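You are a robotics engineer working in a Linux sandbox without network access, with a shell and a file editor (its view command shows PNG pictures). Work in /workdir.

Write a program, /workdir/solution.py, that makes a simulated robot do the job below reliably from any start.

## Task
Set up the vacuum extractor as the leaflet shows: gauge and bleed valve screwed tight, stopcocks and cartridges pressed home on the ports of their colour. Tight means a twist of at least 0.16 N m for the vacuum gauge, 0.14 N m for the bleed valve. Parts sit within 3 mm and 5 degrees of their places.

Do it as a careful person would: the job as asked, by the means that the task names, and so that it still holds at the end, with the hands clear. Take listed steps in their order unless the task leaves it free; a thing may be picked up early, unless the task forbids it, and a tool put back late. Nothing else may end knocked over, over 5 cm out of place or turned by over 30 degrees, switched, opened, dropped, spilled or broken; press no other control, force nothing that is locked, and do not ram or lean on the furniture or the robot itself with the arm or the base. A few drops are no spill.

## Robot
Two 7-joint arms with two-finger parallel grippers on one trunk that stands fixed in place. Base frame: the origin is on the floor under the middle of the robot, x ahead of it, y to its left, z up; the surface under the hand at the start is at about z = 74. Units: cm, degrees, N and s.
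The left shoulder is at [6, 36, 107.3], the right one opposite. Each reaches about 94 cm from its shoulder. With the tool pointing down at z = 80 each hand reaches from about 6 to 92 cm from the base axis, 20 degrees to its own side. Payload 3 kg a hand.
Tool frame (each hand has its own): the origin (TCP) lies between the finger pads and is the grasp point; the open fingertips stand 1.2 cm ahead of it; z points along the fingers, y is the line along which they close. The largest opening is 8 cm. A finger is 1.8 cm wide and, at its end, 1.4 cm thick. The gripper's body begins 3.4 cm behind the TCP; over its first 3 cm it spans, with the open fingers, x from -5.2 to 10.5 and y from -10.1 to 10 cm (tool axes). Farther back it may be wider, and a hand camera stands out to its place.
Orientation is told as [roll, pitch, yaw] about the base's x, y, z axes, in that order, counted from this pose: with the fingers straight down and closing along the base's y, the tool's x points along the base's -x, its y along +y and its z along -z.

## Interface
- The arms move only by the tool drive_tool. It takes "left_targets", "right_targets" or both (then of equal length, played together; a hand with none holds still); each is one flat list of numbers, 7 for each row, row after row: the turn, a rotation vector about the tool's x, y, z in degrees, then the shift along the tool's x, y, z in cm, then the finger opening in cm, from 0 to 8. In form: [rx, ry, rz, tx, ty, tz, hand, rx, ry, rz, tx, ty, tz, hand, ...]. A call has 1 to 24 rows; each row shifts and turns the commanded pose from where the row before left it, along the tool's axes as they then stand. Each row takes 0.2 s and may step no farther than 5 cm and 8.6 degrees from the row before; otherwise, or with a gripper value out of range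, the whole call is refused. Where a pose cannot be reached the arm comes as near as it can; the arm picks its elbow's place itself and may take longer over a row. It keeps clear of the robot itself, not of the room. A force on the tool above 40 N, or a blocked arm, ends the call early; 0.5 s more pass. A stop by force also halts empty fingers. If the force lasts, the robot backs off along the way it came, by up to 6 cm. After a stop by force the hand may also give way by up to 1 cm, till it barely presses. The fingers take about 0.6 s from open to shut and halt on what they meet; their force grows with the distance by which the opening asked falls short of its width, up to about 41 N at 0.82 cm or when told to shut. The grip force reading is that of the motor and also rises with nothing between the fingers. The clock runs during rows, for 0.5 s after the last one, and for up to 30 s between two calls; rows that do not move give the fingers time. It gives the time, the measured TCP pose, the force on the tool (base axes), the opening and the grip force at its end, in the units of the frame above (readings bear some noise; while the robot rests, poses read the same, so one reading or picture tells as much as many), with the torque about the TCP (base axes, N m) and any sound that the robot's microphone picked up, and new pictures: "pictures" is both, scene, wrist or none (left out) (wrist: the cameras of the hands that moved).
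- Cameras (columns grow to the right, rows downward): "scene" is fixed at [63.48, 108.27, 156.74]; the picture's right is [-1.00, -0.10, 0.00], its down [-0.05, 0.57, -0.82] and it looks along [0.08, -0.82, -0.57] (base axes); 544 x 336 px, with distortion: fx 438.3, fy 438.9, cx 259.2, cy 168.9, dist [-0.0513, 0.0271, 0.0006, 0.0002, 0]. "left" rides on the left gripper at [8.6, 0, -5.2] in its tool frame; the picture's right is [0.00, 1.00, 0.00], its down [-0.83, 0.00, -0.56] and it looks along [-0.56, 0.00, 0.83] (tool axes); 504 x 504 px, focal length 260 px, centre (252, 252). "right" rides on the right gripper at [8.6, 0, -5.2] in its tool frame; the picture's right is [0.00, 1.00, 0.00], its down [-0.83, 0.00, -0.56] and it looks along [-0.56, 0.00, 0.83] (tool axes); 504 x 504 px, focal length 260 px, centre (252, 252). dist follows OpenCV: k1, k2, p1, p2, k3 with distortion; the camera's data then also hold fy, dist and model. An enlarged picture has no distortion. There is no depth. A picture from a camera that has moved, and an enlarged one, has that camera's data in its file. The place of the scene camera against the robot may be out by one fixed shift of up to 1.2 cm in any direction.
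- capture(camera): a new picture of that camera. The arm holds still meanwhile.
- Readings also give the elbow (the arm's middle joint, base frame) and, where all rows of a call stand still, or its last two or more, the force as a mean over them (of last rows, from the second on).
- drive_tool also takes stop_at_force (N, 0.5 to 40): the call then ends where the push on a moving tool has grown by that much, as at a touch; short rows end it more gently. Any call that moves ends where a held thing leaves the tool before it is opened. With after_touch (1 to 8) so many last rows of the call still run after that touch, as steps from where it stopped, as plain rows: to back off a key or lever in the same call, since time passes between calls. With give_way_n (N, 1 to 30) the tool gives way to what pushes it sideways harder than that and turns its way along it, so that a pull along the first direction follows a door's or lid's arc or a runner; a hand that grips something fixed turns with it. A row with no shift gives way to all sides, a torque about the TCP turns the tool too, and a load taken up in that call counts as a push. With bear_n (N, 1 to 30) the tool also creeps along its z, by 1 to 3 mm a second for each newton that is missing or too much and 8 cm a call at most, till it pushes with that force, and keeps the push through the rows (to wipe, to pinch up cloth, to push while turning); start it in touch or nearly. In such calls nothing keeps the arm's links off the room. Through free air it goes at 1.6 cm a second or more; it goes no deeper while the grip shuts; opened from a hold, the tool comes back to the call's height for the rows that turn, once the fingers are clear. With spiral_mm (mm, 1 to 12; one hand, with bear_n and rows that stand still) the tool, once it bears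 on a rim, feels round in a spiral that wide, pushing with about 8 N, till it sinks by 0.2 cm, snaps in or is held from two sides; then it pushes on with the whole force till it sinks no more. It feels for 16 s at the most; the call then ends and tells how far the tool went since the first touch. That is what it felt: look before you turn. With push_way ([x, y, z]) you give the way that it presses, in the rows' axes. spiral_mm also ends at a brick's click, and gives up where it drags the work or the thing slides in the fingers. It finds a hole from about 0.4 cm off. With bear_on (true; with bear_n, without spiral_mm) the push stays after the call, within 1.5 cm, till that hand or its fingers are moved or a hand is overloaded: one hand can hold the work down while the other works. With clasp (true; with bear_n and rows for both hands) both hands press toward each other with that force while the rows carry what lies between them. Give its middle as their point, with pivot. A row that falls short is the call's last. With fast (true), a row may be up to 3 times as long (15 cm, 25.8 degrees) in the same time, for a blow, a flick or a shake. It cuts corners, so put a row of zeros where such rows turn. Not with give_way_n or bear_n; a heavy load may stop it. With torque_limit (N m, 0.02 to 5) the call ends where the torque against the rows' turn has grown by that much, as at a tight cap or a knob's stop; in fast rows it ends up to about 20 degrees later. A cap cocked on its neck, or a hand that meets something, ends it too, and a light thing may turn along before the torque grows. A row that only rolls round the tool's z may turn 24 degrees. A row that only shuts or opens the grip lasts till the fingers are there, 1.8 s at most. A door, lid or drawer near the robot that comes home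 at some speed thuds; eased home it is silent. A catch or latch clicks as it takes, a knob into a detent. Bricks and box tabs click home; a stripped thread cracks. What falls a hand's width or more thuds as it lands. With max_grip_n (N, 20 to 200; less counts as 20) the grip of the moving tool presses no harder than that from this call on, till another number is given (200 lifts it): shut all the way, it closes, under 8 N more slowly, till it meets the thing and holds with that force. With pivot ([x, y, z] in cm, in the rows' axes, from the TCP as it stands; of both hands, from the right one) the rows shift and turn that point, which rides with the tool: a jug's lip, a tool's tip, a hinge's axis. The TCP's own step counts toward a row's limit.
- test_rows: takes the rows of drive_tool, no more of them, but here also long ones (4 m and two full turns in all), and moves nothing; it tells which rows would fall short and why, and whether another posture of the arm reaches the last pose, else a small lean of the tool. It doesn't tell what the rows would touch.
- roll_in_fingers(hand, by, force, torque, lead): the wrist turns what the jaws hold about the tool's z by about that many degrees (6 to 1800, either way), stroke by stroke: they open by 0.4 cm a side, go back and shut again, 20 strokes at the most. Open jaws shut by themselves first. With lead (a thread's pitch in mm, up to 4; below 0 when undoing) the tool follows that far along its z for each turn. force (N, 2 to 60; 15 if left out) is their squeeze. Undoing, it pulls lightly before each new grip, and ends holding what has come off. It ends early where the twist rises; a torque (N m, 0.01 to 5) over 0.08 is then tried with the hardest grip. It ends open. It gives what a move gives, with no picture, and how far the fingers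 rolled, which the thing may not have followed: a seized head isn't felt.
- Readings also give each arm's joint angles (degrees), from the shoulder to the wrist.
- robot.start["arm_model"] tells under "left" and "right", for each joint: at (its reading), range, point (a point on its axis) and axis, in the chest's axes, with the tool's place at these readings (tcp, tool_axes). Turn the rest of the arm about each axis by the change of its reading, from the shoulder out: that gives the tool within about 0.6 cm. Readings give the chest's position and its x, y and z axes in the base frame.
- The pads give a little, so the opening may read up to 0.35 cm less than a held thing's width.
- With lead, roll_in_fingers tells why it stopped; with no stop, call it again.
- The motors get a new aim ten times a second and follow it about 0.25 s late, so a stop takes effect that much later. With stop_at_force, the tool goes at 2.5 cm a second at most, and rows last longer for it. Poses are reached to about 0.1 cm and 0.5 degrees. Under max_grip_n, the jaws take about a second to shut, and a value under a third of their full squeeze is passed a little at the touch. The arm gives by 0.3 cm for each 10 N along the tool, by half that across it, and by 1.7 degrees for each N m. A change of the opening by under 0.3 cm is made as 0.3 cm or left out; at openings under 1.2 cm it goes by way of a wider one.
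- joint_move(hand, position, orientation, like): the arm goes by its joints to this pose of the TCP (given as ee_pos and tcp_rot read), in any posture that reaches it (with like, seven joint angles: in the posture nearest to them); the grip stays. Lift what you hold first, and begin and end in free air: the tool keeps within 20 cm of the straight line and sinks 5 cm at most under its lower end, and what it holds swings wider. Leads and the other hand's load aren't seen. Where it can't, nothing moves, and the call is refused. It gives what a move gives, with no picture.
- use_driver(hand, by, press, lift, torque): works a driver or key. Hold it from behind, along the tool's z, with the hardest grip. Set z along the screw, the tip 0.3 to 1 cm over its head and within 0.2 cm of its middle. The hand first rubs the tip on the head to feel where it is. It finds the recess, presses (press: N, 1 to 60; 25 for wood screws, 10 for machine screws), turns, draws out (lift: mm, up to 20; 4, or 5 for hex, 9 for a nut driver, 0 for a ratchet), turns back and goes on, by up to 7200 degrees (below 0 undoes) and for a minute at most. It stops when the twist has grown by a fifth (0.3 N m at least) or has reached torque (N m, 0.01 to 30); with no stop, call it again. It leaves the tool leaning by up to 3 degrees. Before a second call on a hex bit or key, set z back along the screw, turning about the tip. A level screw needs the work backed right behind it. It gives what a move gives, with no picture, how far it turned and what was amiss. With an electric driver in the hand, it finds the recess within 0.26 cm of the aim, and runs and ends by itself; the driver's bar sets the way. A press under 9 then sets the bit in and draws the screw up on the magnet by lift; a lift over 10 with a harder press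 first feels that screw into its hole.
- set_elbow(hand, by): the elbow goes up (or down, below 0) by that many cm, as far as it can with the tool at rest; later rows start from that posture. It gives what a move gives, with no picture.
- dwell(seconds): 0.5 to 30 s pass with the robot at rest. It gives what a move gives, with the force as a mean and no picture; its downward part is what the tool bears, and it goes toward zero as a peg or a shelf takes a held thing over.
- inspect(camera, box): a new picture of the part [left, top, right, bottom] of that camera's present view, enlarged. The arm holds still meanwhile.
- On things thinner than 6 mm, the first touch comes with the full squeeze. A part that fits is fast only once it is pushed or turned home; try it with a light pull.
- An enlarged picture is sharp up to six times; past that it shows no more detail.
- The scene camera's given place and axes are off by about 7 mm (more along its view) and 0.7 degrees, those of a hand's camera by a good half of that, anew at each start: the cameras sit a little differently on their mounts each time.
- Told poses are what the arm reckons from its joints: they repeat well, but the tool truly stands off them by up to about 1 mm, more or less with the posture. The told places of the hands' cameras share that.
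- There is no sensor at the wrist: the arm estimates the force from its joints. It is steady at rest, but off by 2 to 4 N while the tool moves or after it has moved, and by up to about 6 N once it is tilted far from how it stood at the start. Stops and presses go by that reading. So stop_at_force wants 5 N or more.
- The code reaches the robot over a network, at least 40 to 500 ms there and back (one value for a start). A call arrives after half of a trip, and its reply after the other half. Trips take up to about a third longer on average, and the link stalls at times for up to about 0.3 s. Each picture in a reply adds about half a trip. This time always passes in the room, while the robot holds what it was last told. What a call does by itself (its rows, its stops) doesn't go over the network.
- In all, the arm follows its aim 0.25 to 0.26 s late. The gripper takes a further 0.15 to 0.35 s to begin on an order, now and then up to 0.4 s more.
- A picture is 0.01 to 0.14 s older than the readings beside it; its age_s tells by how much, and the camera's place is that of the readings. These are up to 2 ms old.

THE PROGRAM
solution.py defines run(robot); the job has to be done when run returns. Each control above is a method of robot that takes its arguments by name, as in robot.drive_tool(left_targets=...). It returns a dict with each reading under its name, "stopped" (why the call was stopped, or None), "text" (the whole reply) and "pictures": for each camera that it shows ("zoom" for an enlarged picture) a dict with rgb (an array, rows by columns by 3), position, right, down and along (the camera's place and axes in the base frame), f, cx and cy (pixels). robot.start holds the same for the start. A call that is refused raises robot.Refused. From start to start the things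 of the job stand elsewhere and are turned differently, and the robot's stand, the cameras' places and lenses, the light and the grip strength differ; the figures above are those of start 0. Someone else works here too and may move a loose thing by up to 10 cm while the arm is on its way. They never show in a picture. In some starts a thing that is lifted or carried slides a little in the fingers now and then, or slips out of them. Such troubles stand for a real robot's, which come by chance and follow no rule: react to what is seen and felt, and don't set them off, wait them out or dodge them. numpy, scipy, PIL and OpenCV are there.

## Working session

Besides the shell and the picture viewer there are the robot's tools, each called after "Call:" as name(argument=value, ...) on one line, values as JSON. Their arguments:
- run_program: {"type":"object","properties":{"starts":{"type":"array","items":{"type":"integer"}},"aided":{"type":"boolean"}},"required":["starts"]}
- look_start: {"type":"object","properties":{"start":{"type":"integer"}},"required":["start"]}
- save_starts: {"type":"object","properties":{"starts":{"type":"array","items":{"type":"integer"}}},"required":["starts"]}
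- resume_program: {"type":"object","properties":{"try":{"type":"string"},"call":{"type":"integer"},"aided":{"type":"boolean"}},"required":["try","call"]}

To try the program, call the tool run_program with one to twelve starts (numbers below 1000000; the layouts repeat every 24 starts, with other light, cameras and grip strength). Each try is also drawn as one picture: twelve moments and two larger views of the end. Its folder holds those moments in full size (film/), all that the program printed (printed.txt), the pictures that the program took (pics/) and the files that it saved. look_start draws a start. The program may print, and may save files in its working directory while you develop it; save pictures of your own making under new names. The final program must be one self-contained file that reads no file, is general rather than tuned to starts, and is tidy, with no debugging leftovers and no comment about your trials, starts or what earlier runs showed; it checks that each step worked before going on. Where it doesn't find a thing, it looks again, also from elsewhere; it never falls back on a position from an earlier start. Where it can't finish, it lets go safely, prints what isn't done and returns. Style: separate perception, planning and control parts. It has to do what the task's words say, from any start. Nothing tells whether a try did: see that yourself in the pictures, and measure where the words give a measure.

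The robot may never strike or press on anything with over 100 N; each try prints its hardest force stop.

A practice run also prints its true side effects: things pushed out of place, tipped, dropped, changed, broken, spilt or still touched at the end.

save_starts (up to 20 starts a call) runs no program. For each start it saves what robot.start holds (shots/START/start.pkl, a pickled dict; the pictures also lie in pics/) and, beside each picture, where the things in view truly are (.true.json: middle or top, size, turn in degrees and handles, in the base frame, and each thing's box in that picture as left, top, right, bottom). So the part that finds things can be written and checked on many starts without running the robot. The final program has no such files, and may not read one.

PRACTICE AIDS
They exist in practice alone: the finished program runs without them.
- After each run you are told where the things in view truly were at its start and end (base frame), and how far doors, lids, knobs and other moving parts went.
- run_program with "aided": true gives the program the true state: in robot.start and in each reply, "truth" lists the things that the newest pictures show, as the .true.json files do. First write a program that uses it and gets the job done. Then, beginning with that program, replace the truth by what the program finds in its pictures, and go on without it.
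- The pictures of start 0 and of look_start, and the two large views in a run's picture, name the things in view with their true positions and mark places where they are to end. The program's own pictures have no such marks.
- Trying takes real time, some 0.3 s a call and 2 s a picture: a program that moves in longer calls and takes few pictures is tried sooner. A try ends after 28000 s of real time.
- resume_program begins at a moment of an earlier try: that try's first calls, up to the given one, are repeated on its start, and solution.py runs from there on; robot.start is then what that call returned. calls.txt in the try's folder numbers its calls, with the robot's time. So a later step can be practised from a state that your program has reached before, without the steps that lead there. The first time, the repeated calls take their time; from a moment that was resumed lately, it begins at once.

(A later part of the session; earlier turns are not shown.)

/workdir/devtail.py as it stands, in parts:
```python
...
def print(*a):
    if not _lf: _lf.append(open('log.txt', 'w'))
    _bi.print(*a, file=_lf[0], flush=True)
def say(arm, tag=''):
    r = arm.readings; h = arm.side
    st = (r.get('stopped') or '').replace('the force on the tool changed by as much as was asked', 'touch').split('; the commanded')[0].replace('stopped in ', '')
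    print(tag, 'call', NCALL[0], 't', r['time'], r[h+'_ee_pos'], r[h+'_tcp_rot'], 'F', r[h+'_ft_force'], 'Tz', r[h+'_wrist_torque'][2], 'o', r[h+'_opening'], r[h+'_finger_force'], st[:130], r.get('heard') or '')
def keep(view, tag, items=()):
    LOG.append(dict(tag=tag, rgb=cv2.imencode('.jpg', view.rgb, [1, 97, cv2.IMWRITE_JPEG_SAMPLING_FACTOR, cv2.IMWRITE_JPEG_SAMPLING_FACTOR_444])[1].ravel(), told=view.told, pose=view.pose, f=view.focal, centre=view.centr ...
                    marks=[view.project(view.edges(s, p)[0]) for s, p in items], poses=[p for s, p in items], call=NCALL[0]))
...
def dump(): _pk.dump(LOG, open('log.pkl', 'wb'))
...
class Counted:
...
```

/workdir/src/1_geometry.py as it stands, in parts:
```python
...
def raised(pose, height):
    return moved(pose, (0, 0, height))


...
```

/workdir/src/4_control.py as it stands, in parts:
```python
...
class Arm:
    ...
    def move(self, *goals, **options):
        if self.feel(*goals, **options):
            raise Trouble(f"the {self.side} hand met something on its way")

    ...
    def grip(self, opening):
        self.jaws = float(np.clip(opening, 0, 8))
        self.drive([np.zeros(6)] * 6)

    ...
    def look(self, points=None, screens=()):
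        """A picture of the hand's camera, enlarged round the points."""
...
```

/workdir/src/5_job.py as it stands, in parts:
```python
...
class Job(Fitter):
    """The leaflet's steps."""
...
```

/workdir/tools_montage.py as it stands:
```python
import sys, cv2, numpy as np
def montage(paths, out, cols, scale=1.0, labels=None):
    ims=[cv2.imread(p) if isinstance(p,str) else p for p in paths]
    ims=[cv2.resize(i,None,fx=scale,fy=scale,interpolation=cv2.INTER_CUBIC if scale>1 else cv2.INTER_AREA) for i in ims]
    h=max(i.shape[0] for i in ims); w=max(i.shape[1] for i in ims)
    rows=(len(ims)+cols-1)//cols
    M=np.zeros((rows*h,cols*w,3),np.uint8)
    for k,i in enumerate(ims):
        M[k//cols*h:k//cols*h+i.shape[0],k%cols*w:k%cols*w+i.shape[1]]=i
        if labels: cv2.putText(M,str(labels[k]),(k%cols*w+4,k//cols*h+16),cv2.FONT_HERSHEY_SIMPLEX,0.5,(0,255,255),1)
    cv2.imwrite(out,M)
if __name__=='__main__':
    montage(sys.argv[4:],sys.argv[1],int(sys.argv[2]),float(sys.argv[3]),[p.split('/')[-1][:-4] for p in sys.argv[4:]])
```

```bash
cd /workdir && cat devtail.py body.py exp.sh rep.sh tmp/b_slip.py dev.py pick.py sub.py; ls runs | tail -30
```

```text
# ---------------------------------------------------------------- dev only
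import pickle as _pk, traceback as _tb, time as _time
LOG = []; NCALL = [0]
import builtins as _bi
_lf = []
def print(*a):
    if not _lf: _lf.append(open('log.txt', 'w'))
    _bi.print(*a, file=_lf[0], flush=True)
def say(arm, tag=''):
    r = arm.readings; h = arm.side
    st = (r.get('stopped') or '').replace('the force on the tool changed by as much as was asked', 'touch').split('; the commanded')[0].replace('stopped in ', '')
    print(tag, 'call', NCALL[0], 't', r['time'], r[h+'_ee_pos'], r[h+'_tcp_rot'], 'F', r[h+'_ft_force'], 'Tz', r[h+'_wrist_torque'][2], 'o', r[h+'_opening'], r[h+'_finger_force'], st[:130], r.get('heard') or '')
def keep(view, tag, items=()):
    LOG.append(dict(tag=tag, rgb=cv2.imencode('.jpg', view.rgb, [1, 97, cv2.IMWRITE_JPEG_SAMPLING_FACTOR, cv2.IMWRITE_JPEG_SAMPLING_FACTOR_444])[1].ravel(), told=view.told, pose=view.pose, f=view.focal, centre=view.centre, screens=[(s.solids, p) for s, p in view.screens],
                    marks=[view.project(view.edges(s, p)[0]) for s, p in items], poses=[p for s, p in items], call=NCALL[0]))
def ps(p): return '(%.2f %.2f %.2f | yaw %.2f tilt %.2f)' % (*p[:3, 3], yaw_of(p), tilt_of(p))
def pl(p): return '(%.2f %.2f %.2f | dir %.0f tilt %.1f)' % (*p[:3, 3], bearing(p[:, 2]), tilt_of(p))
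def dump(): _pk.dump(LOG, open('log.pkl', 'wb'))
def _wrap(name):
    f = getattr(Job, name)
    def g(self, arm, x, *a, **k):
        thing = x.base if name == 'measure_seat' else x
        before = thing.pose.copy()
        out = f(self, arm, x, *a, **k)
        mark, view = out
        d = inv(arm.pose if name == 'measure_held' else upright(before))
        ch = (d @ thing.pose)[:3, 3] - (d @ before)[:3, 3]
        extra = part_colour(view, thing, thing.pose) if thing.colour and name == 'measure' else ''
        print('  [%d] %s %s %.2f %s change %s rot %s' % (len(LOG), name, thing, mark, ps(thing.pose), ch.round(2), rotvec(d @ thing.pose @ inv(before) @ inv(d)).round(2)), extra)
        keep(view, f'{name} {thing}', [(thing.whole, thing.pose)]); LOG[-1]['tool'] = arm.pose; LOG[-1]['before'] = before
        return out
    setattr(Job, name, g)
for _n in ('locate', 'measure', 'measure_held', 'measure_seat', 'measure_seated'): _wrap(_n)
_sb = search_bench
def search_bench(view, shape, middle, spans):
    r = _sb(view, shape, middle, spans)
    print('  [%d] search %.2f %s next %.2f' % (len(LOG), r[0][0], ps(r[0][1]), max([b for b, Q in r if apart(Q, r[0][1])[0] > 1] + [0])))
    keep(view, 'search', [(shape, r[0][1])]); return r
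_cal = calibrate
def calibrate(groups, shape, poses):
    c, P = _cal(groups, shape, poses)
    print('  calib', c[:3, 3].round(2), rotvec(c).round(2), ps(P), [round(agreement([v], shape, P), 2) for g in groups for v in g]); return c, P
_fp = fit_perched
def fit_perched(views, part, spot):
    m, P = _fp(views, part, spot)
    print('  [%d] perched %s %.2f %s off %s' % (len(LOG), part, m, ps(P), (P - spot)[:3, 3].round(2)))
    for v in views: keep(v, f'perched {part}', [(part.shape, P)])
    return m, P
_tt = telltales
def telltales(view, part, things, count):
    r = _tt(view, part, things, count)
    print('  [%d] telltales %s' % (len(LOG), part), [p.round(1).tolist() for p in r]); keep(view, f'overview {part}')
    LOG[-1]['marks'] = [view.project(np.array(r))] if r else []; LOG[-1]['things'] = [(t.kind, t.pose) for t in things]; LOG[-1]['lost'] = part.pose
    return r
_so = Job.settle_on
def _s(self, part, views, fits):
    fits = sorted(fits, key=first, reverse=True); ok = _so(self, part, views, fits)
    P = part.pose if ok else fits[0][1]
    print('  [%d] settle %s %s' % (len(LOG), part, ok), pl(P), [(round(m, 2), round(tilt_of(p)), round(clearance(apply(p, part.shape.skin()), [t for t in self.others(part) if t is not part.home]), 2)) for m, p in fits[:3]])
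    for v in views: keep(v, f'settle {part}', [(part.shape, P)]); LOG[-1]['things'] = [(t.kind, t.pose) for t in self.others(part)]
    return ok
Job.settle_on = _s
def truth_of(J, part):
    T = {}
    for cam in ('scene', 'left', 'right'):
        for t in J.arms['left'].robot.capture(camera=cam).get('truth', []):
            if part.kind in t['name'] and (part.colour or '') in t['name']: T[tuple(t['centre'])] = (t['centre'], t['yaw'], t['tilt'])
    known = [apply(t.pose, (0, 0, t.shape.height / 2)) for t in J.others(part) if t.kind == part.kind]
    return [t for t in T.values() if all(np.linalg.norm(t[0] - q) > 1 for q in known)]
_find = Job.find
def _f(self, part, seat):
    mark(self, 'find ' + str(part)); print('  lost at', ps(part.pose))
    try: _find(self, part, seat)
    finally: print('  FOUND' if not part.lost else '  NOT FOUND', part, 'on', part.carrier, 'mid', apply(part.pose, (0, 0, part.shape.height / 2)).round(1), pl(part.pose), 'truth', truth_of(self, part) if 'truth' in self.arms['left'].robot.start else '')
Job.find = _f
_pr = plan_rescue
def plan_rescue(part, slots, things):
    t = _time.process_time(); side, tool, opening = _pr(part, slots, things)
    print('  rescue', side, 'lean', split(tool, side).round(0), 'hold', (inv(part.pose) @ tool)[:3, 3].round(2), 'axis in tool', (inv(tool) @ part.pose)[:3, 2].round(2), opening, 'cpu %.0f' % (_time.process_time() - t))
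    return side, tool, opening
_pl = plan_lay
def plan_lay(kind, grip, side, things):
    t = _time.process_time(); tool = _pl(kind, grip, side, things)
    print('  lay', side, tool[:3, 3].round(1), split(tool, side).round(0), pl(tool @ grip), 'cpu %.0f' % (_time.process_time() - t)); return tool
_call = Arm.call
def _c(self, control, **a):
    s = _call(self, control, **a)
    if s or control != 'drive_tool' or self.readings.get('heard'): say(self, '    ' + control[:5] + ' ' + str({k: v for k, v in a.items() if 'targets' not in k and k not in ('hand', 'push_way')}) + ' ' + str(self.readings.get('fingers rolled', '') if control != 'drive_tool' else ''))
    self.readings.pop('heard', None)
    return s
Arm.call = _c
_mv = Arm.move
def _m(self, *goals, **k):
    _mv(self, *goals, **k); d, a = apart(self.pose, goals[-1])
    if d > 0.4 or a > 2: print('    !short %.2f cm %.1f deg' % (d, a), goals[-1][:3, 3].round(1), split(goals[-1], self.side).round(0), 'margin %.1f' % reach_margin(goals[-1], self.side), self.readings['text'][:200].replace('\n', ' '))
Arm.move = _m
_gr = Arm.grasp
def _g(self, thing, *a):
    try: _gr(self, thing, *a)
    finally: print('    grasp', thing, 'o', self.opening, 'call', NCALL[0])
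Arm.grasp = _g
_ins = Job.insert
def _i(self, arm, part, seat, *a):
    try: _ins(self, arm, part, seat, *a)
    finally: print('    inserted', seat.base, ps(inv(seat.pose) @ part.pose), 'lean %.0f' % np.linalg.norm(split(arm.pose, arm.side)[:3]), 'yaw %.0f' % split(arm.pose, arm.side)[3], 'o', arm.opening)
Job.insert = _i
class Counted:
    def __init__(s, robot): s.r = robot; s.start = robot.start; s.Refused = robot.Refused
    def __getattr__(s, n):
        def f(**k): NCALL[0] += 1; return getattr(s.r, n)(**k)
        return f
def state_of(J):
    idx = lambda c: J.things.index(c) if c in J.things else (c.side if c is not None else None)
    return dict(things=[(t.kind, t.colour, t.pose.round(5).tolist(), idx(t.carrier), idx(t.home), t.lost, t.fast, [h.round(4).tolist() for h in t.bad_holds]) for t in J.things], arms=[(a.correction.tolist(), a.jaws, a.width) for a in J.arms.values()], ports=J.ports, done=[J.things.index(t) for t in DONE], call=NCALL[0])
DONE = []
def load_state(J, S):
    J.things = [Thing(e[0], np.array(e[2])) for e in S['things']]
    for t, (k, c, p, i, h, lost, fast, bad) in zip(J.things, S['things']):
        t.colour, t.lost, t.fast, t.home, t.bad_holds = c, lost, fast, None if h is None else J.things[h], [np.array(b) for b in bad]
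        if i is not None: t.put(np.array(p), J.arms[i] if isinstance(i, str) else J.things[i])
    for a, (c, j, w) in zip(J.arms.values(), S['arms']): a.correction, a.jaws, a.width = np.array(c), j, w
    J.ports = S['ports']; DONE[:] = [J.things[i] for i in S['done']]; NCALL[0] = S['call']
_T0 = _time.time(); STATES = {}
def mark(J, name):
    print('== %s call %d t %.0f real %.0f cpu %.0f' % (name, NCALL[0], J.arms['left'].readings['time'], _time.time() - _T0, _time.process_time()))
    STATES[NCALL[0]] = state_of(J); _pk.dump(STATES, open('states.pkl', 'wb'))
_inst = Job.install
def _in(self, part, *a):
    if part in DONE: return
    mark(self, str(part)); _inst(self, part, *a); DONE.append(part)
Job.install = _in
_dt = Job.draw_tank
def _d(self): mark(self, 'tank'); return _dt(self)
Job.draw_tank = _d

# forced slips: SLIPS[part] = rows of motion after the grasp at which the fingers open for a moment
SLIPS = {}
_drive = Arm.drive
def _dr(self, rows, **o):
    part = self.load[0] if self.load else None
    if part in SLIPS and not o and any(np.abs(r).max() > 0 for r in rows):
        k = SLIPS[part]
        if k >= len(rows): SLIPS[part] -= len(rows)
        else:
            del SLIPS[part]
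            rows = [*rows, *[np.zeros(6)] * 3][:k + 3][-24:]; k = len(rows) - 3
            self.call('drive_tool', **{self.side + '_targets': [float(v) for i, r in enumerate(rows) for v in (*r, 0 if i < k else min(8, self.width + 1))]})
            print('!! FORCED SLIP', part, ps(part.pose))
            rows = [np.zeros(6)] * 6
    return _drive(self, rows, **o)
Arm.drive = _dr

def run(robot):
    J = Job(Counted(robot))
    try:
        for name, step in J.steps: step()
        print('DONE')
    except Exception:
        print(_tb.format_exc()[-900:])
        for arm in J.arms.values(): say(arm, 'end'); keep(arm.look(), 'end')
    try: J.leave()
    except Exception: print(_tb.format_exc()[-900:])
    mark(J, 'end'); dump()
#!/bin/sh
cat src/[1-5]_*.py devtail.py ${1:-body.py} > solution.py && python -c "import solution"
#!/bin/sh
# non-routine lines of each log
for d in runs/$1*; do echo "#### $d"; grep -vE '^  \[[0-9]+\] (locate|measure|search)|^    (drive|roll_|grasp|inserted)|^  calib|^== [^f]' $d/log.txt | cut -c1-${2:-210} | head -${3:-14}; done

def run(robot):
    J = Job(Counted(robot)); rng = np.random.default_rng(int(abs(robot.start['left_ee_pos'][0]) * 1000) + SEED)
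    mode = MODES[int(rng.integers(len(MODES)))]; print('MODE', mode)
    def attempt(part, base, spot, slip):
        if slip: SLIPS[part] = int(rng.integers(1, 18))
        try: J.install(part, base, spot); print('RESULT ok', part, 'slip' if slip else ''); return True
        except Exception:
            print('RESULT FAIL', part, _tb.format_exc()[-600:]); SLIPS.pop(part, None)
            J.leave(); part.lost = True
            if part.carrier is not None: part.put(part.pose, None)
    try:
        J.find_things(); J.draw_tank(); tank, rack, lid = map(J.the, ('tank', 'rack', 'lid'))
        if 'r' in mode or 't' in mode:
            if attempt(rack, tank, frame(0, 0, TANK_FLOOR), 'r' in mode) and 't' in mode:
                for tube, x in list(zip(J.every('tube'), sorted(PORTS, key=abs)))[:3]: attempt(tube, rack, frame(x, 0, RACK_BASE), True)
        if set(mode) & set('lgsc'):
            J.draw_tank()
            if attempt(lid, tank, frame(0, 0, TANK_RIM - LID_UNDERSIDE), 'l' in mode):
                if 'g' in mode:
                    for kind, x in BOSSES.items(): attempt(J.the(kind), lid, frame(x, 0, BOSS_TOP - STEM), True)
                if 's' in mode or 'c' in mode:
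                    J.read_colours(J.arms['right'], 'stopcock'); ok = []
                    for part in sorted(J.every('stopcock'), key=lambda part: J.ports[part.colour])[:2]:
                        if attempt(part, lid, frame(J.ports[part.colour], 0, STOPCOCK_FOOT), 's' in mode): ok.append(part.colour)
                    if 'c' in mode:
                        J.read_colours(J.arms['right'], 'cartridge')
                        for part in J.every('cartridge'):
                            if part.colour in ok: attempt(part, lid, frame(J.ports[part.colour], 0, CARTRIDGE_FOOT), True)
        J.leave(); print('DONE')
    except Exception:
        print(_tb.format_exc()[-900:])
    mark(J, 'end'); dump()
"""helpers for offline work: from dev import *"""
import glob,pickle,time
_src=''.join(open(f).read() for f in sorted(glob.glob('/workdir/src/[1-5]_*.py')))
exec(compile(_src,'solution','exec'))
from tools_montage import montage
from truth import layout
def overlay(view,items,gain=1.3,r=14):
    im=cv2.convertScaleAbs(view.rgb[...,::-1],alpha=gain)
    for shape,pose in items:
        for u in view.project(view.edges(shape,pose)[0]): cv2.circle(im,tuple((u*16).astype(int)),r,(255,0,255),-1,cv2.LINE_AA,4)
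    return im
def load_view(p):
    v=View.__new__(View); v.rgb=p['rgb'] if p['rgb'].ndim==3 else cv2.imdecode(p['rgb'],1); v.smooth=cv2.GaussianBlur(v.rgb.astype(np.float32),(0,0),0.8)
    v.told,v.pose,v.focal,v.centre=p['told'],p['pose'],p['f'],p['centre']; v.size=np.array(v.rgb.shape[1::-1]); v.fields={}; v.screens=[]
    for sol,P in p['screens']:
        s=Shape(); s.solids=sol; v.screens.append((s,P))
    return v
def logs(run): return pickle.load(open(glob.glob(f'/workdir/runs/*{run}*/log.pkl')[-1],'rb'))
"""python pick.py COLS SCALE MARKS run:index ... -> tmp/m.png"""
import sys,pickle,cv2,glob
from tools_montage import montage
cols,scale,marks=int(sys.argv[1]),float(sys.argv[2]),int(sys.argv[3])
ims=[];tags=[];cache={}
for a in sys.argv[4:]:
    run,idx=a.split(':')
    if run not in cache: cache[run]=pickle.load(open(sorted(glob.glob(f'runs/*{run}/log.pkl'))[-1],'rb'))
    for i in idx.split(','):
        p=cache[run][int(i)]
        im=cv2.convertScaleAbs(cv2.imdecode(p['rgb'],1)[...,::-1],alpha=1.3)
        for m in p.get('marks',[]) if marks else []:
            for u in m: cv2.circle(im,tuple((u*16).astype(int)),12,(255,0,255),-1,cv2.LINE_AA,4)
        ims.append(im);tags.append(f"{run[-7:]} {i}:{p['tag']}")
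montage(ims,'tmp/m.png',cols,scale,tags)
def sub(f,*pairs):
    f='/workdir/'+f; s=open(f).read()
    for a,b in zip(pairs[::2],pairs[1::2]):
        assert s.count(a)==1,(f,a,s.count(a))
        s=s.replace(a,b)
    open(f,'w').write(s)
def between(f,start,end,new):
    f='/workdir/'+f; s=open(f).read(); i=s.index(start); j=s.index(end,i) if end else len(s)
    open(f,'w').write(s[:i]+new+s[j:])
020_start29
020_start31
020_start32
020_start35
020_start36
020_start37
020_start38
020_start40
020_start41
020_start42
020_start43
021_start0
022_start25
022_start31
022_start35
022_start36
022_start38
022_start41
023_start48
023_start53
023_start55
023_start56
023_start59
023_start60
023_start62
023_start64
023_start66
023_start67
023_start68
023_start70
```

```bash
cd /workdir && grep -n "== " runs/023_start59/log.txt | tail -12; tail -40 runs/023_start59/log.txt | cut -c1-260; sed -n 285,300p runs/023_start59/calls.txt | cut -c1-200
```

```text
66:== tank call 127 t 255 real 348 cpu 40
67:== lid call 127 t 255 real 351 cpu 41
76:== gauge call 147 t 298 real 409 cpu 45
88:== valve call 166 t 425 real 570 cpu 48
100:== red stopcock call 187 t 530 real 682 cpu 51
111:== yellow stopcock call 205 t 561 real 719 cpu 54
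122:== green stopcock call 223 t 590 real 760 cpu 58
133:== blue stopcock call 241 t 619 real 803 cpu 61
145:== red cartridge call 261 t 652 real 843 cpu 65
155:== yellow cartridge call 278 t 680 real 877 cpu 69
166:== find yellow cartridge call 296 t 712 real 917 cpu 74
205:== end call 329 t 851 real 1146 cpu 154
== find yellow cartridge call 296 t 712 real 917 cpu 74
  lost at (66.84 7.52 89.55 | yaw -79.71 tilt 0.33)
    drive {}  call 297 t 715.0 [63.85, 2.72, 111.08] [0.4, 15.0, 20.7] F [1.5, 1.0, -0.1] Tz -0.01 o 2.98 0.0  pop, thud, thud, thud, thud
  [94] locate tank 0.10 (67.91 4.84 73.99 | yaw -69.42 tilt 0.02) change [ 0.04  0.05 -0.  ] rot [-0.03  0.02  0.34] 
    drive {}  call 299 t 719.5 [65.84, -6.04, 108.98] [-0.2, 15.1, 0.0] F [-0.2, -1.3, -0.1] Tz 0.02 o 2.98 0.1  thud
  [95] search 0.17 (67.22 0.26 73.92 | yaw -69.75 tilt 0.04) next 0.15
  [96] search 0.24 (66.91 1.91 74.00 | yaw -82.89 tilt 0.02) next 0.23
  [97] search 0.13 (64.67 7.08 74.13 | yaw -74.71 tilt 0.04) next 0.13
  [98] search 0.18 (65.67 3.24 73.91 | yaw -71.67 tilt 0.02) next 0.18
  [99] locate tank 0.09 (67.89 4.86 73.99 | yaw -69.43 tilt 0.01) change [ 0.02  0.04 -0.  ] rot [-0.02  0.02  0.33] 
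  [100] search 0.15 (65.40 5.69 73.89 | yaw -73.73 tilt 0.04) next 0.15
  [101] search 0.24 (67.17 2.85 74.02 | yaw -78.11 tilt 0.02) next 0.21
  [102] search 0.15 (65.12 5.60 74.06 | yaw -74.72 tilt 0.02) next 0.13
  [103] search 0.18 (67.51 3.38 73.98 | yaw -71.05 tilt 0.03) next 0.17
  [104] perched yellow cartridge 0.01 (66.85 7.51 89.45 | yaw -69.71 tilt 0.62) off [ 0.02  0.02 -0.1 ]
  NOT FOUND yellow cartridge on None mid [66.8  7.5 93.2] (66.84 7.52 89.55 | dir 170 tilt 0.3) truth [([164.5, 184.1, 0.9], -9.0, 87)]
DGE_FOOT)
    ~~~~~~~~~~~~~~~~~~^^^^^^^^^^^^^^^^^^^^^^^^^^^^^
  File "solution.py", line 1842, in fit_by_colour
    self.install(part, self.the("lid"), frame(self.ports[part.colour], 0, height))
    ~~~~~~~~~~~~^^^^^^^^^^^^^^^^^^^^^^^^^^^^^^^^^^^^^^^^^^^^^^^^^^^^^^^^^^^^^^^^^^
  File "solution.py", line 2003, in _in
    mark(self, str(part)); _inst(self, part, *a); DONE.append(part)
                           ~~~~~^^^^^^^^^^^^^^^^
  File "solution.py", line 1759, in install
    self.make_ready(part, seat)
    ~~~~~~~~~~~~~~~^^^^^^^^^^^^
  File "solution.py", line 1777, in make_ready
    self.find(part, seat)
    ~~~~~~~~~^^^^^^^^^^^^
  File "solution.py", line 1946, in _f
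    try: _find(self, part, seat)
         ~~~~~^^^^^^^^^^^^^^^^^^
  File "solution.py", line 1512, in find
    raise Missing(f"the {part} is not to be found")
<run_path>.Missing: the yellow cartridge is not to be found

end call 326 t 843.8 [52.07, 42.04, 109.97] [0.2, -0.1, -30.3] F [-0.8, 0.9, 0.2] Tz 0.0 o 3.91 0.0  
end call 327 t 843.8 [66.85, 7.49, 106.19] [0.0, -0.2, -0.2] F [1.1, -0.4, 0.0] Tz 0.1 o 2.98 0.0  
== end call 329 t 851 real 1146 cpu 154
285 692.9 s drive_tool
286 694.6 s drive_tool
287 699.8 s drive_tool
288 699.9 s inspect
289 701.6 s inspect
290 703.2 s inspect
291 704.5 s drive_tool
292 706.3 s drive_tool
293 708.4 s drive_tool
294 709.8 s drive_tool
295 710.0 s inspect
296 711.7 s drive_tool
297 715.0 s drive_tool
298 715.1 s inspect
299 719.5 s drive_tool
300 719.6 s inspect
```

```bash
cd /workdir && sed -n 143,167p runs/023_start59/log.txt | cut -c1-300; ls runs/023_start59/ runs/023_start59/film | head -40; python pick.py 3 0.7 1 023_start59:86,87,88,91,92,93
```

```text
  [80] measure_seated blue stopcock 0.92 (70.18 -1.22 86.91 | yaw -70.11 tilt 0.29) change [-0.01 -0.02 -0.03] rot [ 0.04  0.26 -0.62] 
  [81] locate cartridge holder 0.86 (84.10 -19.41 73.98 | yaw -102.00 tilt 0.04) change [-0.05  0.02 -0.01] rot [-0.   -0.03 -0.14] 
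== red cartridge call 261 t 652 real 843 cpu 65
  [82] locate cartridge holder 0.82 (84.04 -19.39 74.00 | yaw -102.06 tilt 0.06) change [-0.   -0.07  0.01] rot [-0.01 -0.02 -0.06] 
  [83] measure red cartridge 0.90 (84.54 -17.17 74.51 | yaw -102.06 tilt 0.14) change [-0.03  0.02 -0.01] rot [-0.06 -0.06 -0.  ] red
    grasp red cartridge o 1.49 call 268
  [84] locate tank 0.71 (67.89 4.92 73.97 | yaw -69.49 tilt 0.02) change [ 0.01 -0.04 -0.  ] rot [ 0.01 -0.05 -0.06] 
  [85] measure_held red cartridge 0.84 (65.57 11.23 92.31 | yaw -79.89 tilt 0.89) change [0.   0.07 0.01] rot [ 0.28 -0.26 -0.09] 
  [86] measure_seat lid 0.76 (67.84 4.94 83.28 | yaw -69.55 tilt 0.02) change [ 0.   -0.01 -0.  ] rot [ 0.    0.   -0.01] 
    drive {'stop_at_force': 12}  call 275 t 676.5 [65.63, 11.05, 95.9] [0.6, -9.0, 60.6] F [2.0, -1.4, -3.0] Tz 0.08 o 1.49 21.9 row 5 (right hand): touch snap
    inserted lid (0.07 0.04 0.30 | yaw 0.09 tilt 0.28) lean 9 yaw 61 o 1.49
  [87] measure_seated red cartridge 0.85 (65.50 11.08 89.57 | yaw -79.55 tilt 1.19) change [ 0.04 -0.04  0.04] rot [-0.54 -1.04 -0.  ] 
== yellow cartridge call 278 t 680 real 877 cpu 69
  [88] locate cartridge holder 0.83 (84.06 -19.40 73.99 | yaw -102.04 tilt 0.01) change [ 0.    0.02 -0.01] rot [0.   0.05 0.02] 
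  [89] measure yellow cartridge 0.93 (82.66 -25.97 74.52 | yaw -102.04 tilt 0.07) change [-0.03 -0.01  0.01] rot [-0.03 -0.05 -0.  ] yellow
    grasp yellow cartridge o 1.49 call 285
  [90] locate tank 0.74 (67.85 4.86 73.99 | yaw -69.76 tilt 0.04) change [ 0.05 -0.05  0.02] rot [ 0.02 -0.01 -0.27] 
  [91] measure_held yellow cartridge 0.79 (66.87 7.53 92.56 | yaw -79.44 tilt 0.32) change [0.01 0.01 0.01] rot [ 0.23 -0.06  0.  ] 
  [92] measure_seat lid 0.84 (67.80 4.87 83.30 | yaw -69.71 tilt 0.03) change [ 0.01 -0.   -0.01] rot [0.   0.01 0.11] 
    drive {'stop_at_force': 12}  call 292 t 706.3 [66.88, 7.57, 95.99] [0.1, 0.6, 80.3] F [0.3, 0.2, -3.3] Tz 0.1 o 1.49 21.4 row 5 (right hand): touch snap
    inserted lid (-0.03 -0.03 0.20 | yaw -0.13 tilt 0.23) lean 1 yaw 80 o 1.49
  [93] measure_seated yellow cartridge 0.00 (66.84 7.52 89.55 | yaw -79.71 tilt 0.33) change [-0.02  0.02 -0.  ] rot [ 0.28 -0.1  -0.  ] 
the yellow cartridge does not sit as it should
== find yellow cartridge call 296 t 712 real 917 cpu 74
  lost at (66.84 7.52 89.55 | yaw -79.71 tilt 0.33)
runs/023_start59/:
calls.txt
film
film.png
log.pkl
log.txt
pics
printed.txt
solution.py
states.pkl

runs/023_start59/film:
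00_0s.png
01_34s.png
02_66s.png
03_99s.png
04_129s.png
05_166s.png
06_210s.png
07_267s.png
08_388s.png
09_579s.png
10_715s.png
11_851s.png
```

View /workdir/tmp/m.png

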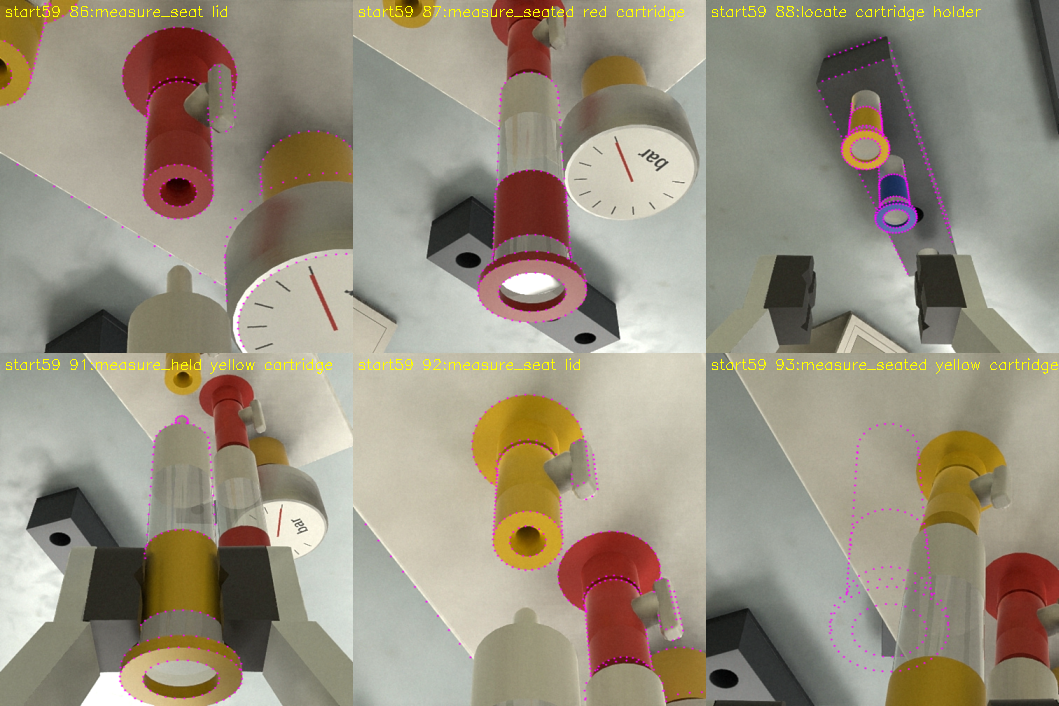

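```bash
cd /workdir && cat > tmp/b_hook.py <<'EOF'

def run(robot):
    J = Job(Counted(robot)); arm = J.arms['right']; arm.jaws = 0
    def snap(tag):
        say(arm, tag); keep(arm.look(), tag)
        r = robot.capture(camera='scene')
        print('   ', [(t['name'][:14], t['centre'], t['tilt']) for t in r.get('truth', []) if 'lid' in t['name'] or 'yellow' in t['name']])
    snap('start')
    arm.grip(3.0); snap('open')
    for k in range(6):
        arm.move(raised(arm.pose, 0.4)); snap('up%d' % k)
    dump()
EOF
./exp.sh tmp/b_hook.py
```

```text
(no output)
```

Call:
resume_program(try="023_start59", call=292, aided=true)

```text
start 59: the program ran to its end; ended at 717 s after 23 calls; force stops 0; side effects: none; picture: runs/024_start59/film.png
truly, at the start (base frame, cm): extractor tank middle [79.6, 5.1, 79.8], turned -71.0 degrees; collection rack middle [60.0, 37.0, 79.0], turned -88.0 degrees; collection tube middle [78.4, 43.1, 79.3], turned -79.0 degrees; collection tube middle [79.2, 38.6, 79.3], turned -79.0 degrees; collection tube middle [80.1, 34.2, 79.3], turned -79.0 degrees; collection tube middle [80.9, 29.8, 79.3], turned -79.0 degrees; extractor lid middle [61.1, -12.7, 76.6], turned -78.0 degrees; vacuum gauge middle [69.4, 30.1, 76.5], turned -101.0 degrees; bleed valve middle [68.2, 24.2, 76.4], turned -101.0 degrees; red stopcock middle [70.9, -25.0, 76.3], turned -95.0 degrees; yellow stopcock middle [71.7, -16.0, 76.3], turned -95.0 degrees; green stopcock middle [70.5, -29.5, 76.3], turned -95.0 degrees; blue stopcock middle [71.3, -20.5, 76.3], turned -95.0 degrees; red extraction cartridge middle [84.6, -17.0, 78.2], turned -102.0 degrees; yellow extraction cartridge middle [82.7, -25.8, 78.2], turned -102.0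 degrees; green extraction cartridge middle [85.6, -12.6, 78.2], turned -102.0 degrees
truly, at the end (base frame, cm): extractor tank middle [67.9, 5.0, 79.8], turned -70.0 degrees; collection rack middle [67.9, 5.0, 80.0], turned -70.0 degrees; collection tube middle [66.9, 7.6, 80.2], turned -130.0 degrees; collection tube middle [68.8, 2.4, 80.2], turned -131.0 degrees; collection tube middle [65.6, 11.1, 80.2], turned -40.0 degrees; collection tube middle [70.1, -1.3, 80.2], turned -40.0 degrees; extractor lid middle [67.8, 5.0, 85.9], turned -70.0 degrees; vacuum gauge middle [64.2, 14.8, 89.4], turned -68.0 degrees; bleed valve middle [71.4, -4.7, 89.3], turned -98.0 degrees; red stopcock middle [65.2, 11.1, 88.7], turned -70.0 degrees; yellow stopcock middle [66.5, 7.5, 88.7], turned -69.0 degrees; green stopcock middle [68.4, 2.3, 88.7], turned -71.0 degrees; blue stopcock middle [69.8, -1.3, 88.7], turned -69.0 degrees; red extraction cartridge middle [65.6, 11.3, 93.3], turned -80.0 degrees; yellow extraction cartridge middle [66.8, 7.7, 93.3], turned -80.0 degrees; green extraction cartridge middle [85.6, -12.6, 78.2], turned -102.0 degrees
```

```bash
cd /workdir && cut -c1-260 runs/024_start59/log.txt; python pick.py 4 0.55 0 024_start59:0,1,2,3,4,5,6,7
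```

```text
start call 0 t 706.3 [66.89, 7.57, 95.98] [0.1, 0.6, 80.3] F [0.3, 0.2, -3.3] Tz 0.1 o 1.49 21.8 row 5 (right hand): touch snap
    [('extractor lid', [67.8, 5.1, 86.1], 1), ('yellow stopcoc', [66.5, 7.5, 88.9], 0), ('yellow extract', [66.9, 7.7, 93.5], 0)]
    drive {}  call 2 t 709.0 [66.91, 7.59, 96.16] [0.0, 0.6, 80.3] F [-0.3, 0.1, 0.4] Tz 0.09 o 2.98 0.2  snap
open call 2 t 709.0 [66.91, 7.59, 96.16] [0.0, 0.6, 80.3] F [-0.3, 0.1, 0.4] Tz 0.09 o 2.98 0.2  
    [('extractor lid', [67.8, 5.0, 85.9], 0), ('yellow stopcoc', [66.5, 7.5, 88.7], 0), ('yellow extract', [66.8, 7.7, 93.3], 1)]
up0 call 4 t 710.4 [66.93, 7.57, 96.62] [0.0, 0.6, 80.3] F [0.5, -0.9, -0.4] Tz 0.06 o 2.98 0.2  
    [('extractor lid', [67.8, 5.0, 85.9], 0), ('yellow stopcoc', [66.5, 7.5, 88.7], 0), ('yellow extract', [66.8, 7.7, 93.3], 1)]
up1 call 6 t 711.7 [66.9, 7.56, 96.98] [0.0, 0.6, 80.3] F [0.1, -0.5, 0.2] Tz 0.01 o 2.98 0.2  
    [('extractor lid', [67.8, 5.0, 85.9], 0), ('yellow stopcoc', [66.5, 7.5, 88.7], 0), ('yellow extract', [66.8, 7.7, 93.3], 1)]
up2 call 8 t 713.0 [66.91, 7.57, 97.41] [0.0, 0.6, 80.3] F [1.2, 0.6, -0.8] Tz 0.0 o 2.98 0.0  
    [('extractor lid', [67.8, 5.0, 85.9], 0), ('yellow stopcoc', [66.5, 7.5, 88.7], 0), ('yellow extract', [66.8, 7.7, 93.3], 1)]
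up3 call 10 t 714.3 [66.9, 7.54, 97.83] [0.0, 0.6, 80.3] F [1.5, 0.4, -0.8] Tz -0.07 o 2.98 0.0  
    [('extractor lid', [67.8, 5.0, 85.9], 0), ('yellow stopcoc', [66.5, 7.5, 88.7], 0), ('yellow extract', [66.8, 7.7, 93.3], 1)]
up4 call 12 t 715.6 [66.89, 7.53, 98.15] [0.0, 0.6, 80.3] F [1.8, -0.4, -1.0] Tz -0.08 o 2.98 0.1  
    [('extractor lid', [67.8, 5.0, 85.9], 0), ('yellow stopcoc', [66.5, 7.5, 88.7], 0), ('yellow extract', [66.8, 7.7, 93.3], 1)]
up5 call 14 t 717.0 [66.91, 7.52, 98.59] [0.1, 0.6, 80.3] F [1.6, 0.7, 0.1] Tz -0.02 o 2.98 0.1  
    [('extractor lid', [67.8, 5.0, 85.9], 0), ('yellow stopcoc', [66.5, 7.5, 88.7], 0), ('yellow extract', [66.8, 7.7, 93.3], 1)]
```

View /workdir/tmp/m.png

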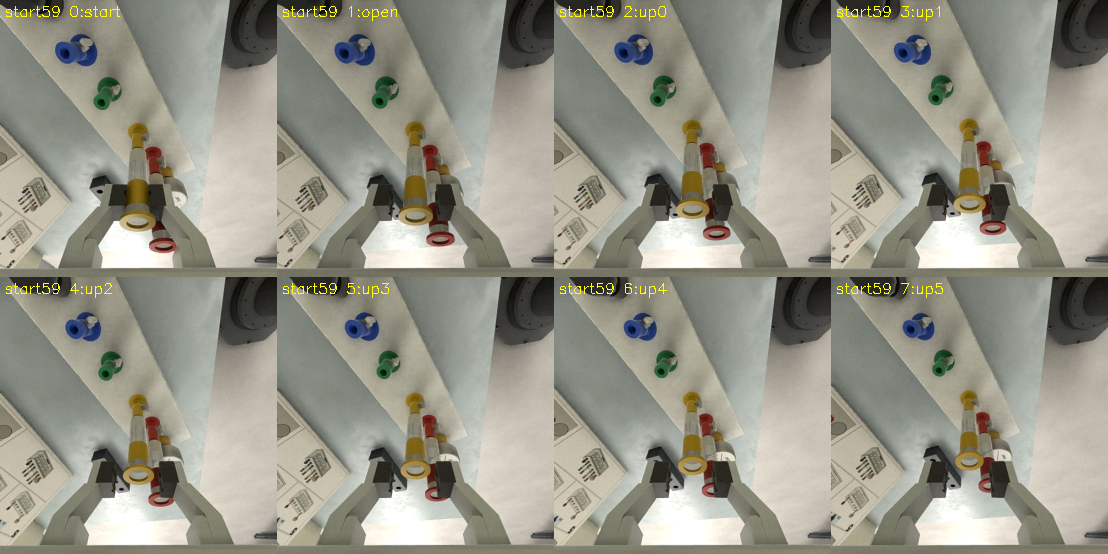

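```bash
cd /workdir && cat > tmp/b_hook.py <<'EOF'

def run(robot):
    J = Job(Counted(robot)); arm = J.arms['right']; arm.jaws = 3.0
    def snap(tag):
        say(arm, tag); keep(arm.look(), tag)
        r = robot.capture(camera='scene')
        print('   ', [(t['name'][:14], t['centre'], t['tilt']) for t in r.get('truth', []) if 'lid' in t['name'] or 'yellow' in t['name'] or 'red' in t['name']])
    snap('start')
    for k in range(2):
        arm.move(raised(arm.pose, 0.3)); snap('up%d' % k)
    dump()
EOF
./exp.sh tmp/b_hook.py; grep -h "snap" runs/023_start*/log.txt | grep -v "stop_at_force" | cut -c1-200 | head
```

```text
(no output)
```

Call:
resume_program(try="023_start59", call=293, aided=true)

```text
start 59: the program ran to its end; ended at 712 s after 8 calls; force stops 0; side effects: vm cartridge yellow is still touched; picture: runs/025_start59/film.png
truly, at the start (base frame, cm): extractor tank middle [79.6, 5.1, 79.8], turned -71.0 degrees; collection rack middle [60.0, 37.0, 79.0], turned -88.0 degrees; collection tube middle [78.4, 43.1, 79.3], turned -79.0 degrees; collection tube middle [79.2, 38.6, 79.3], turned -79.0 degrees; collection tube middle [80.1, 34.2, 79.3], turned -79.0 degrees; collection tube middle [80.9, 29.8, 79.3], turned -79.0 degrees; extractor lid middle [61.1, -12.7, 76.6], turned -78.0 degrees; vacuum gauge middle [69.4, 30.1, 76.5], turned -101.0 degrees; bleed valve middle [68.2, 24.2, 76.4], turned -101.0 degrees; red stopcock middle [70.9, -25.0, 76.3], turned -95.0 degrees; yellow stopcock middle [71.7, -16.0, 76.3], turned -95.0 degrees; green stopcock middle [70.5, -29.5, 76.3], turned -95.0 degrees; blue stopcock middle [71.3, -20.5, 76.3], turned -95.0 degrees; red extraction cartridge middle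 [84.6, -17.0, 78.2], turned -102.0 degrees; yellow extraction cartridge middle [82.7, -25.8, 78.2], turned -102.0 degrees; green extraction cartridge middle [85.6, -12.6, 78.2], turned -102.0 degrees
truly, at the end (base frame, cm): extractor tank middle [67.9, 5.0, 79.8], turned -70.0 degrees; collection rack middle [67.9, 5.0, 80.0], turned -70.0 degrees; extractor lid middle [67.7, 5.1, 86.4], turned -70.0 degrees; vacuum gauge middle [63.9, 14.7, 89.8], turned -68.0 degrees; bleed valve middle [71.1, -4.8, 89.8], turned -98.0 degrees; red stopcock middle [64.9, 11.1, 89.1], turned -70.0 degrees; yellow stopcock middle [66.2, 7.5, 89.2], turned -69.0 degrees; green stopcock middle [68.2, 2.2, 89.2], turned -71.0 degrees; blue stopcock middle [69.5, -1.3, 89.2], turned -69.0 degrees; red extraction cartridge middle [65.0, 11.1, 93.8], turned -80.0 degrees; yellow extraction cartridge middle [66.4, 7.7, 93.8], turned -80.0 degrees; green extraction cartridge middle [85.6, -12.6, 78.2], turned -102.0 degrees; blue extraction cartridge middle [83.7, -21.4, 78.2], turned -102.0 degrees; gauge block middle [68.8, 27.2, 74.8], turned -101.0 degrees; stopcock block middle [71.4, -22.8, 74.7], turned -96.0 degrees; collection tube block middle [79.6, 36.4, 75.7], turned -79.0 degrees
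```

```bash
cd /workdir && cut -c1-330 runs/025_start59/log.txt; python pick.py 3 0.8 0 025_start59:0,1,2
```

```text
start call 0 t 708.4 [66.89, 7.57, 96.18] [0.0, 0.6, 80.3] F [0.4, -0.5, -2.8] Tz 0.04 o 2.98 0.1  
    [('extractor lid', [67.8, 5.1, 86.0], 1), ('red stopcock', [65.1, 11.1, 88.7], 1), ('yellow stopcoc', [66.4, 7.5, 88.7], 1), ('red extraction', [65.4, 11.2, 93.3], 1), ('yellow extract', [66.6, 7.8, 93.3], 4)]
up0 call 2 t 709.7 [66.93, 7.56, 96.36] [0.0, 0.6, 80.3] F [0.7, 0.3, -3.1] Tz -0.02 o 2.98 0.2  
    [('extractor lid', [67.8, 5.1, 86.1], 3), ('red stopcock', [65.0, 11.1, 88.9], 3), ('yellow stopcoc', [66.3, 7.5, 88.9], 3), ('red extraction', [65.1, 11.1, 93.5], 3), ('yellow extract', [66.5, 7.7, 93.5], 3)]
up1 call 4 t 711.1 [66.9, 7.54, 96.68] [0.0, 0.6, 80.3] F [1.4, -0.1, -3.3] Tz 0.05 o 2.98 0.0  
    [('extractor lid', [67.7, 5.1, 86.4], 4), ('red stopcock', [64.9, 11.1, 89.1], 4), ('yellow stopcoc', [66.2, 7.5, 89.2], 4), ('red extraction', [65.0, 11.1, 93.8], 4), ('yellow extract', [66.4, 7.7, 93.8], 2)]
```

View /workdir/tmp/m.png

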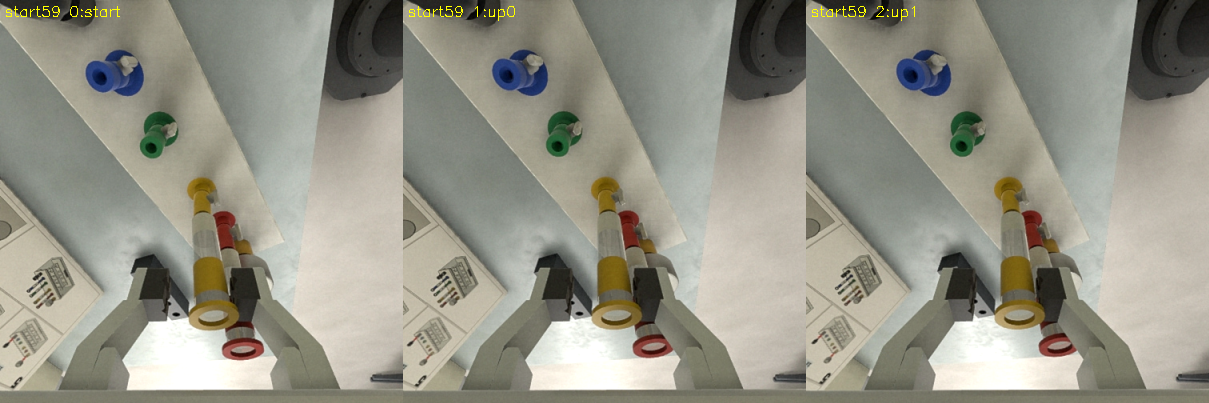

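```bash
cd /workdir && grep -A11 "== green stopcock" runs/023_start56/log.txt | cut -c1-220; grep -h "grasp .* stopcock" runs/02[0-3]*/log.txt | awk '{print $5}' | sort | uniq -c | tr '\n' ' '
```

```text
== green stopcock call 223 t 602 real 746 cpu 58
  [69] locate stopcock holder 0.86 (74.11 -25.12 74.01 | yaw -84.75 tilt 0.03) change [-0.02  0.1   0.01] rot [0.   0.02 0.03] 
  [70] measure green stopcock 0.88 (74.68 -31.88 74.63 | yaw -84.41 tilt 0.13) change [ 0.04 -0.05 -0.  ] rot [ 0.1  -0.03  0.33] green
    grasp green stopcock o 1.1 call 230
  [71] locate tank 0.75 (68.11 4.99 73.98 | yaw -70.08 tilt 0.04) change [ 0.02  0.08 -0.02] rot [ 0.01  0.06 -0.03] 
  [72] measure_held green stopcock 0.58 (68.82 2.38 89.76 | yaw -68.80 tilt 5.06) change [-0.05  0.07 -0.  ] rot [ 0.35 -4.94 -1.03] 
  [73] measure_seat lid 0.86 (68.09 4.98 83.30 | yaw -70.11 tilt 0.05) change [-0. -0.  0.] rot [-0.    0.   -0.02] 
    drive {'stop_at_force': 8}  call 237 t 625.3 [69.26, 2.5, 90.97] [0.6, 5.0, 48.6] F [0.6, -2.6, 2.2] Tz 0.09 o 1.1 41.7 row 4 (right hand): touch 
    inserted lid (0.04 0.00 0.06 | yaw -0.12 tilt 0.28) lean 5 yaw 49 o 1.1
    drive {'stop_at_force': 20}  call 238 t 627.6 [69.27, 2.54, 90.84] [0.5, 4.9, 48.7] F [-0.2, -2.4, 2.8] Tz 0.12 o 1.1 42.2 row 9 (right hand): touch snap
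  [74] measure_seated green stopcock 0.74 (69.04 2.35 86.94 | yaw -68.07 tilt 0.29) change [-0.    0.   -0.01] rot [ 0.28 -0.1   2.04] 
== blue stopcock call 241 t 631 real 789 cpu 62
      7 0.99      15 1.0       6 1.01      16 1.02       2 1.03       2 1.04       1 1.1       2 1.88       5 1.9 
```

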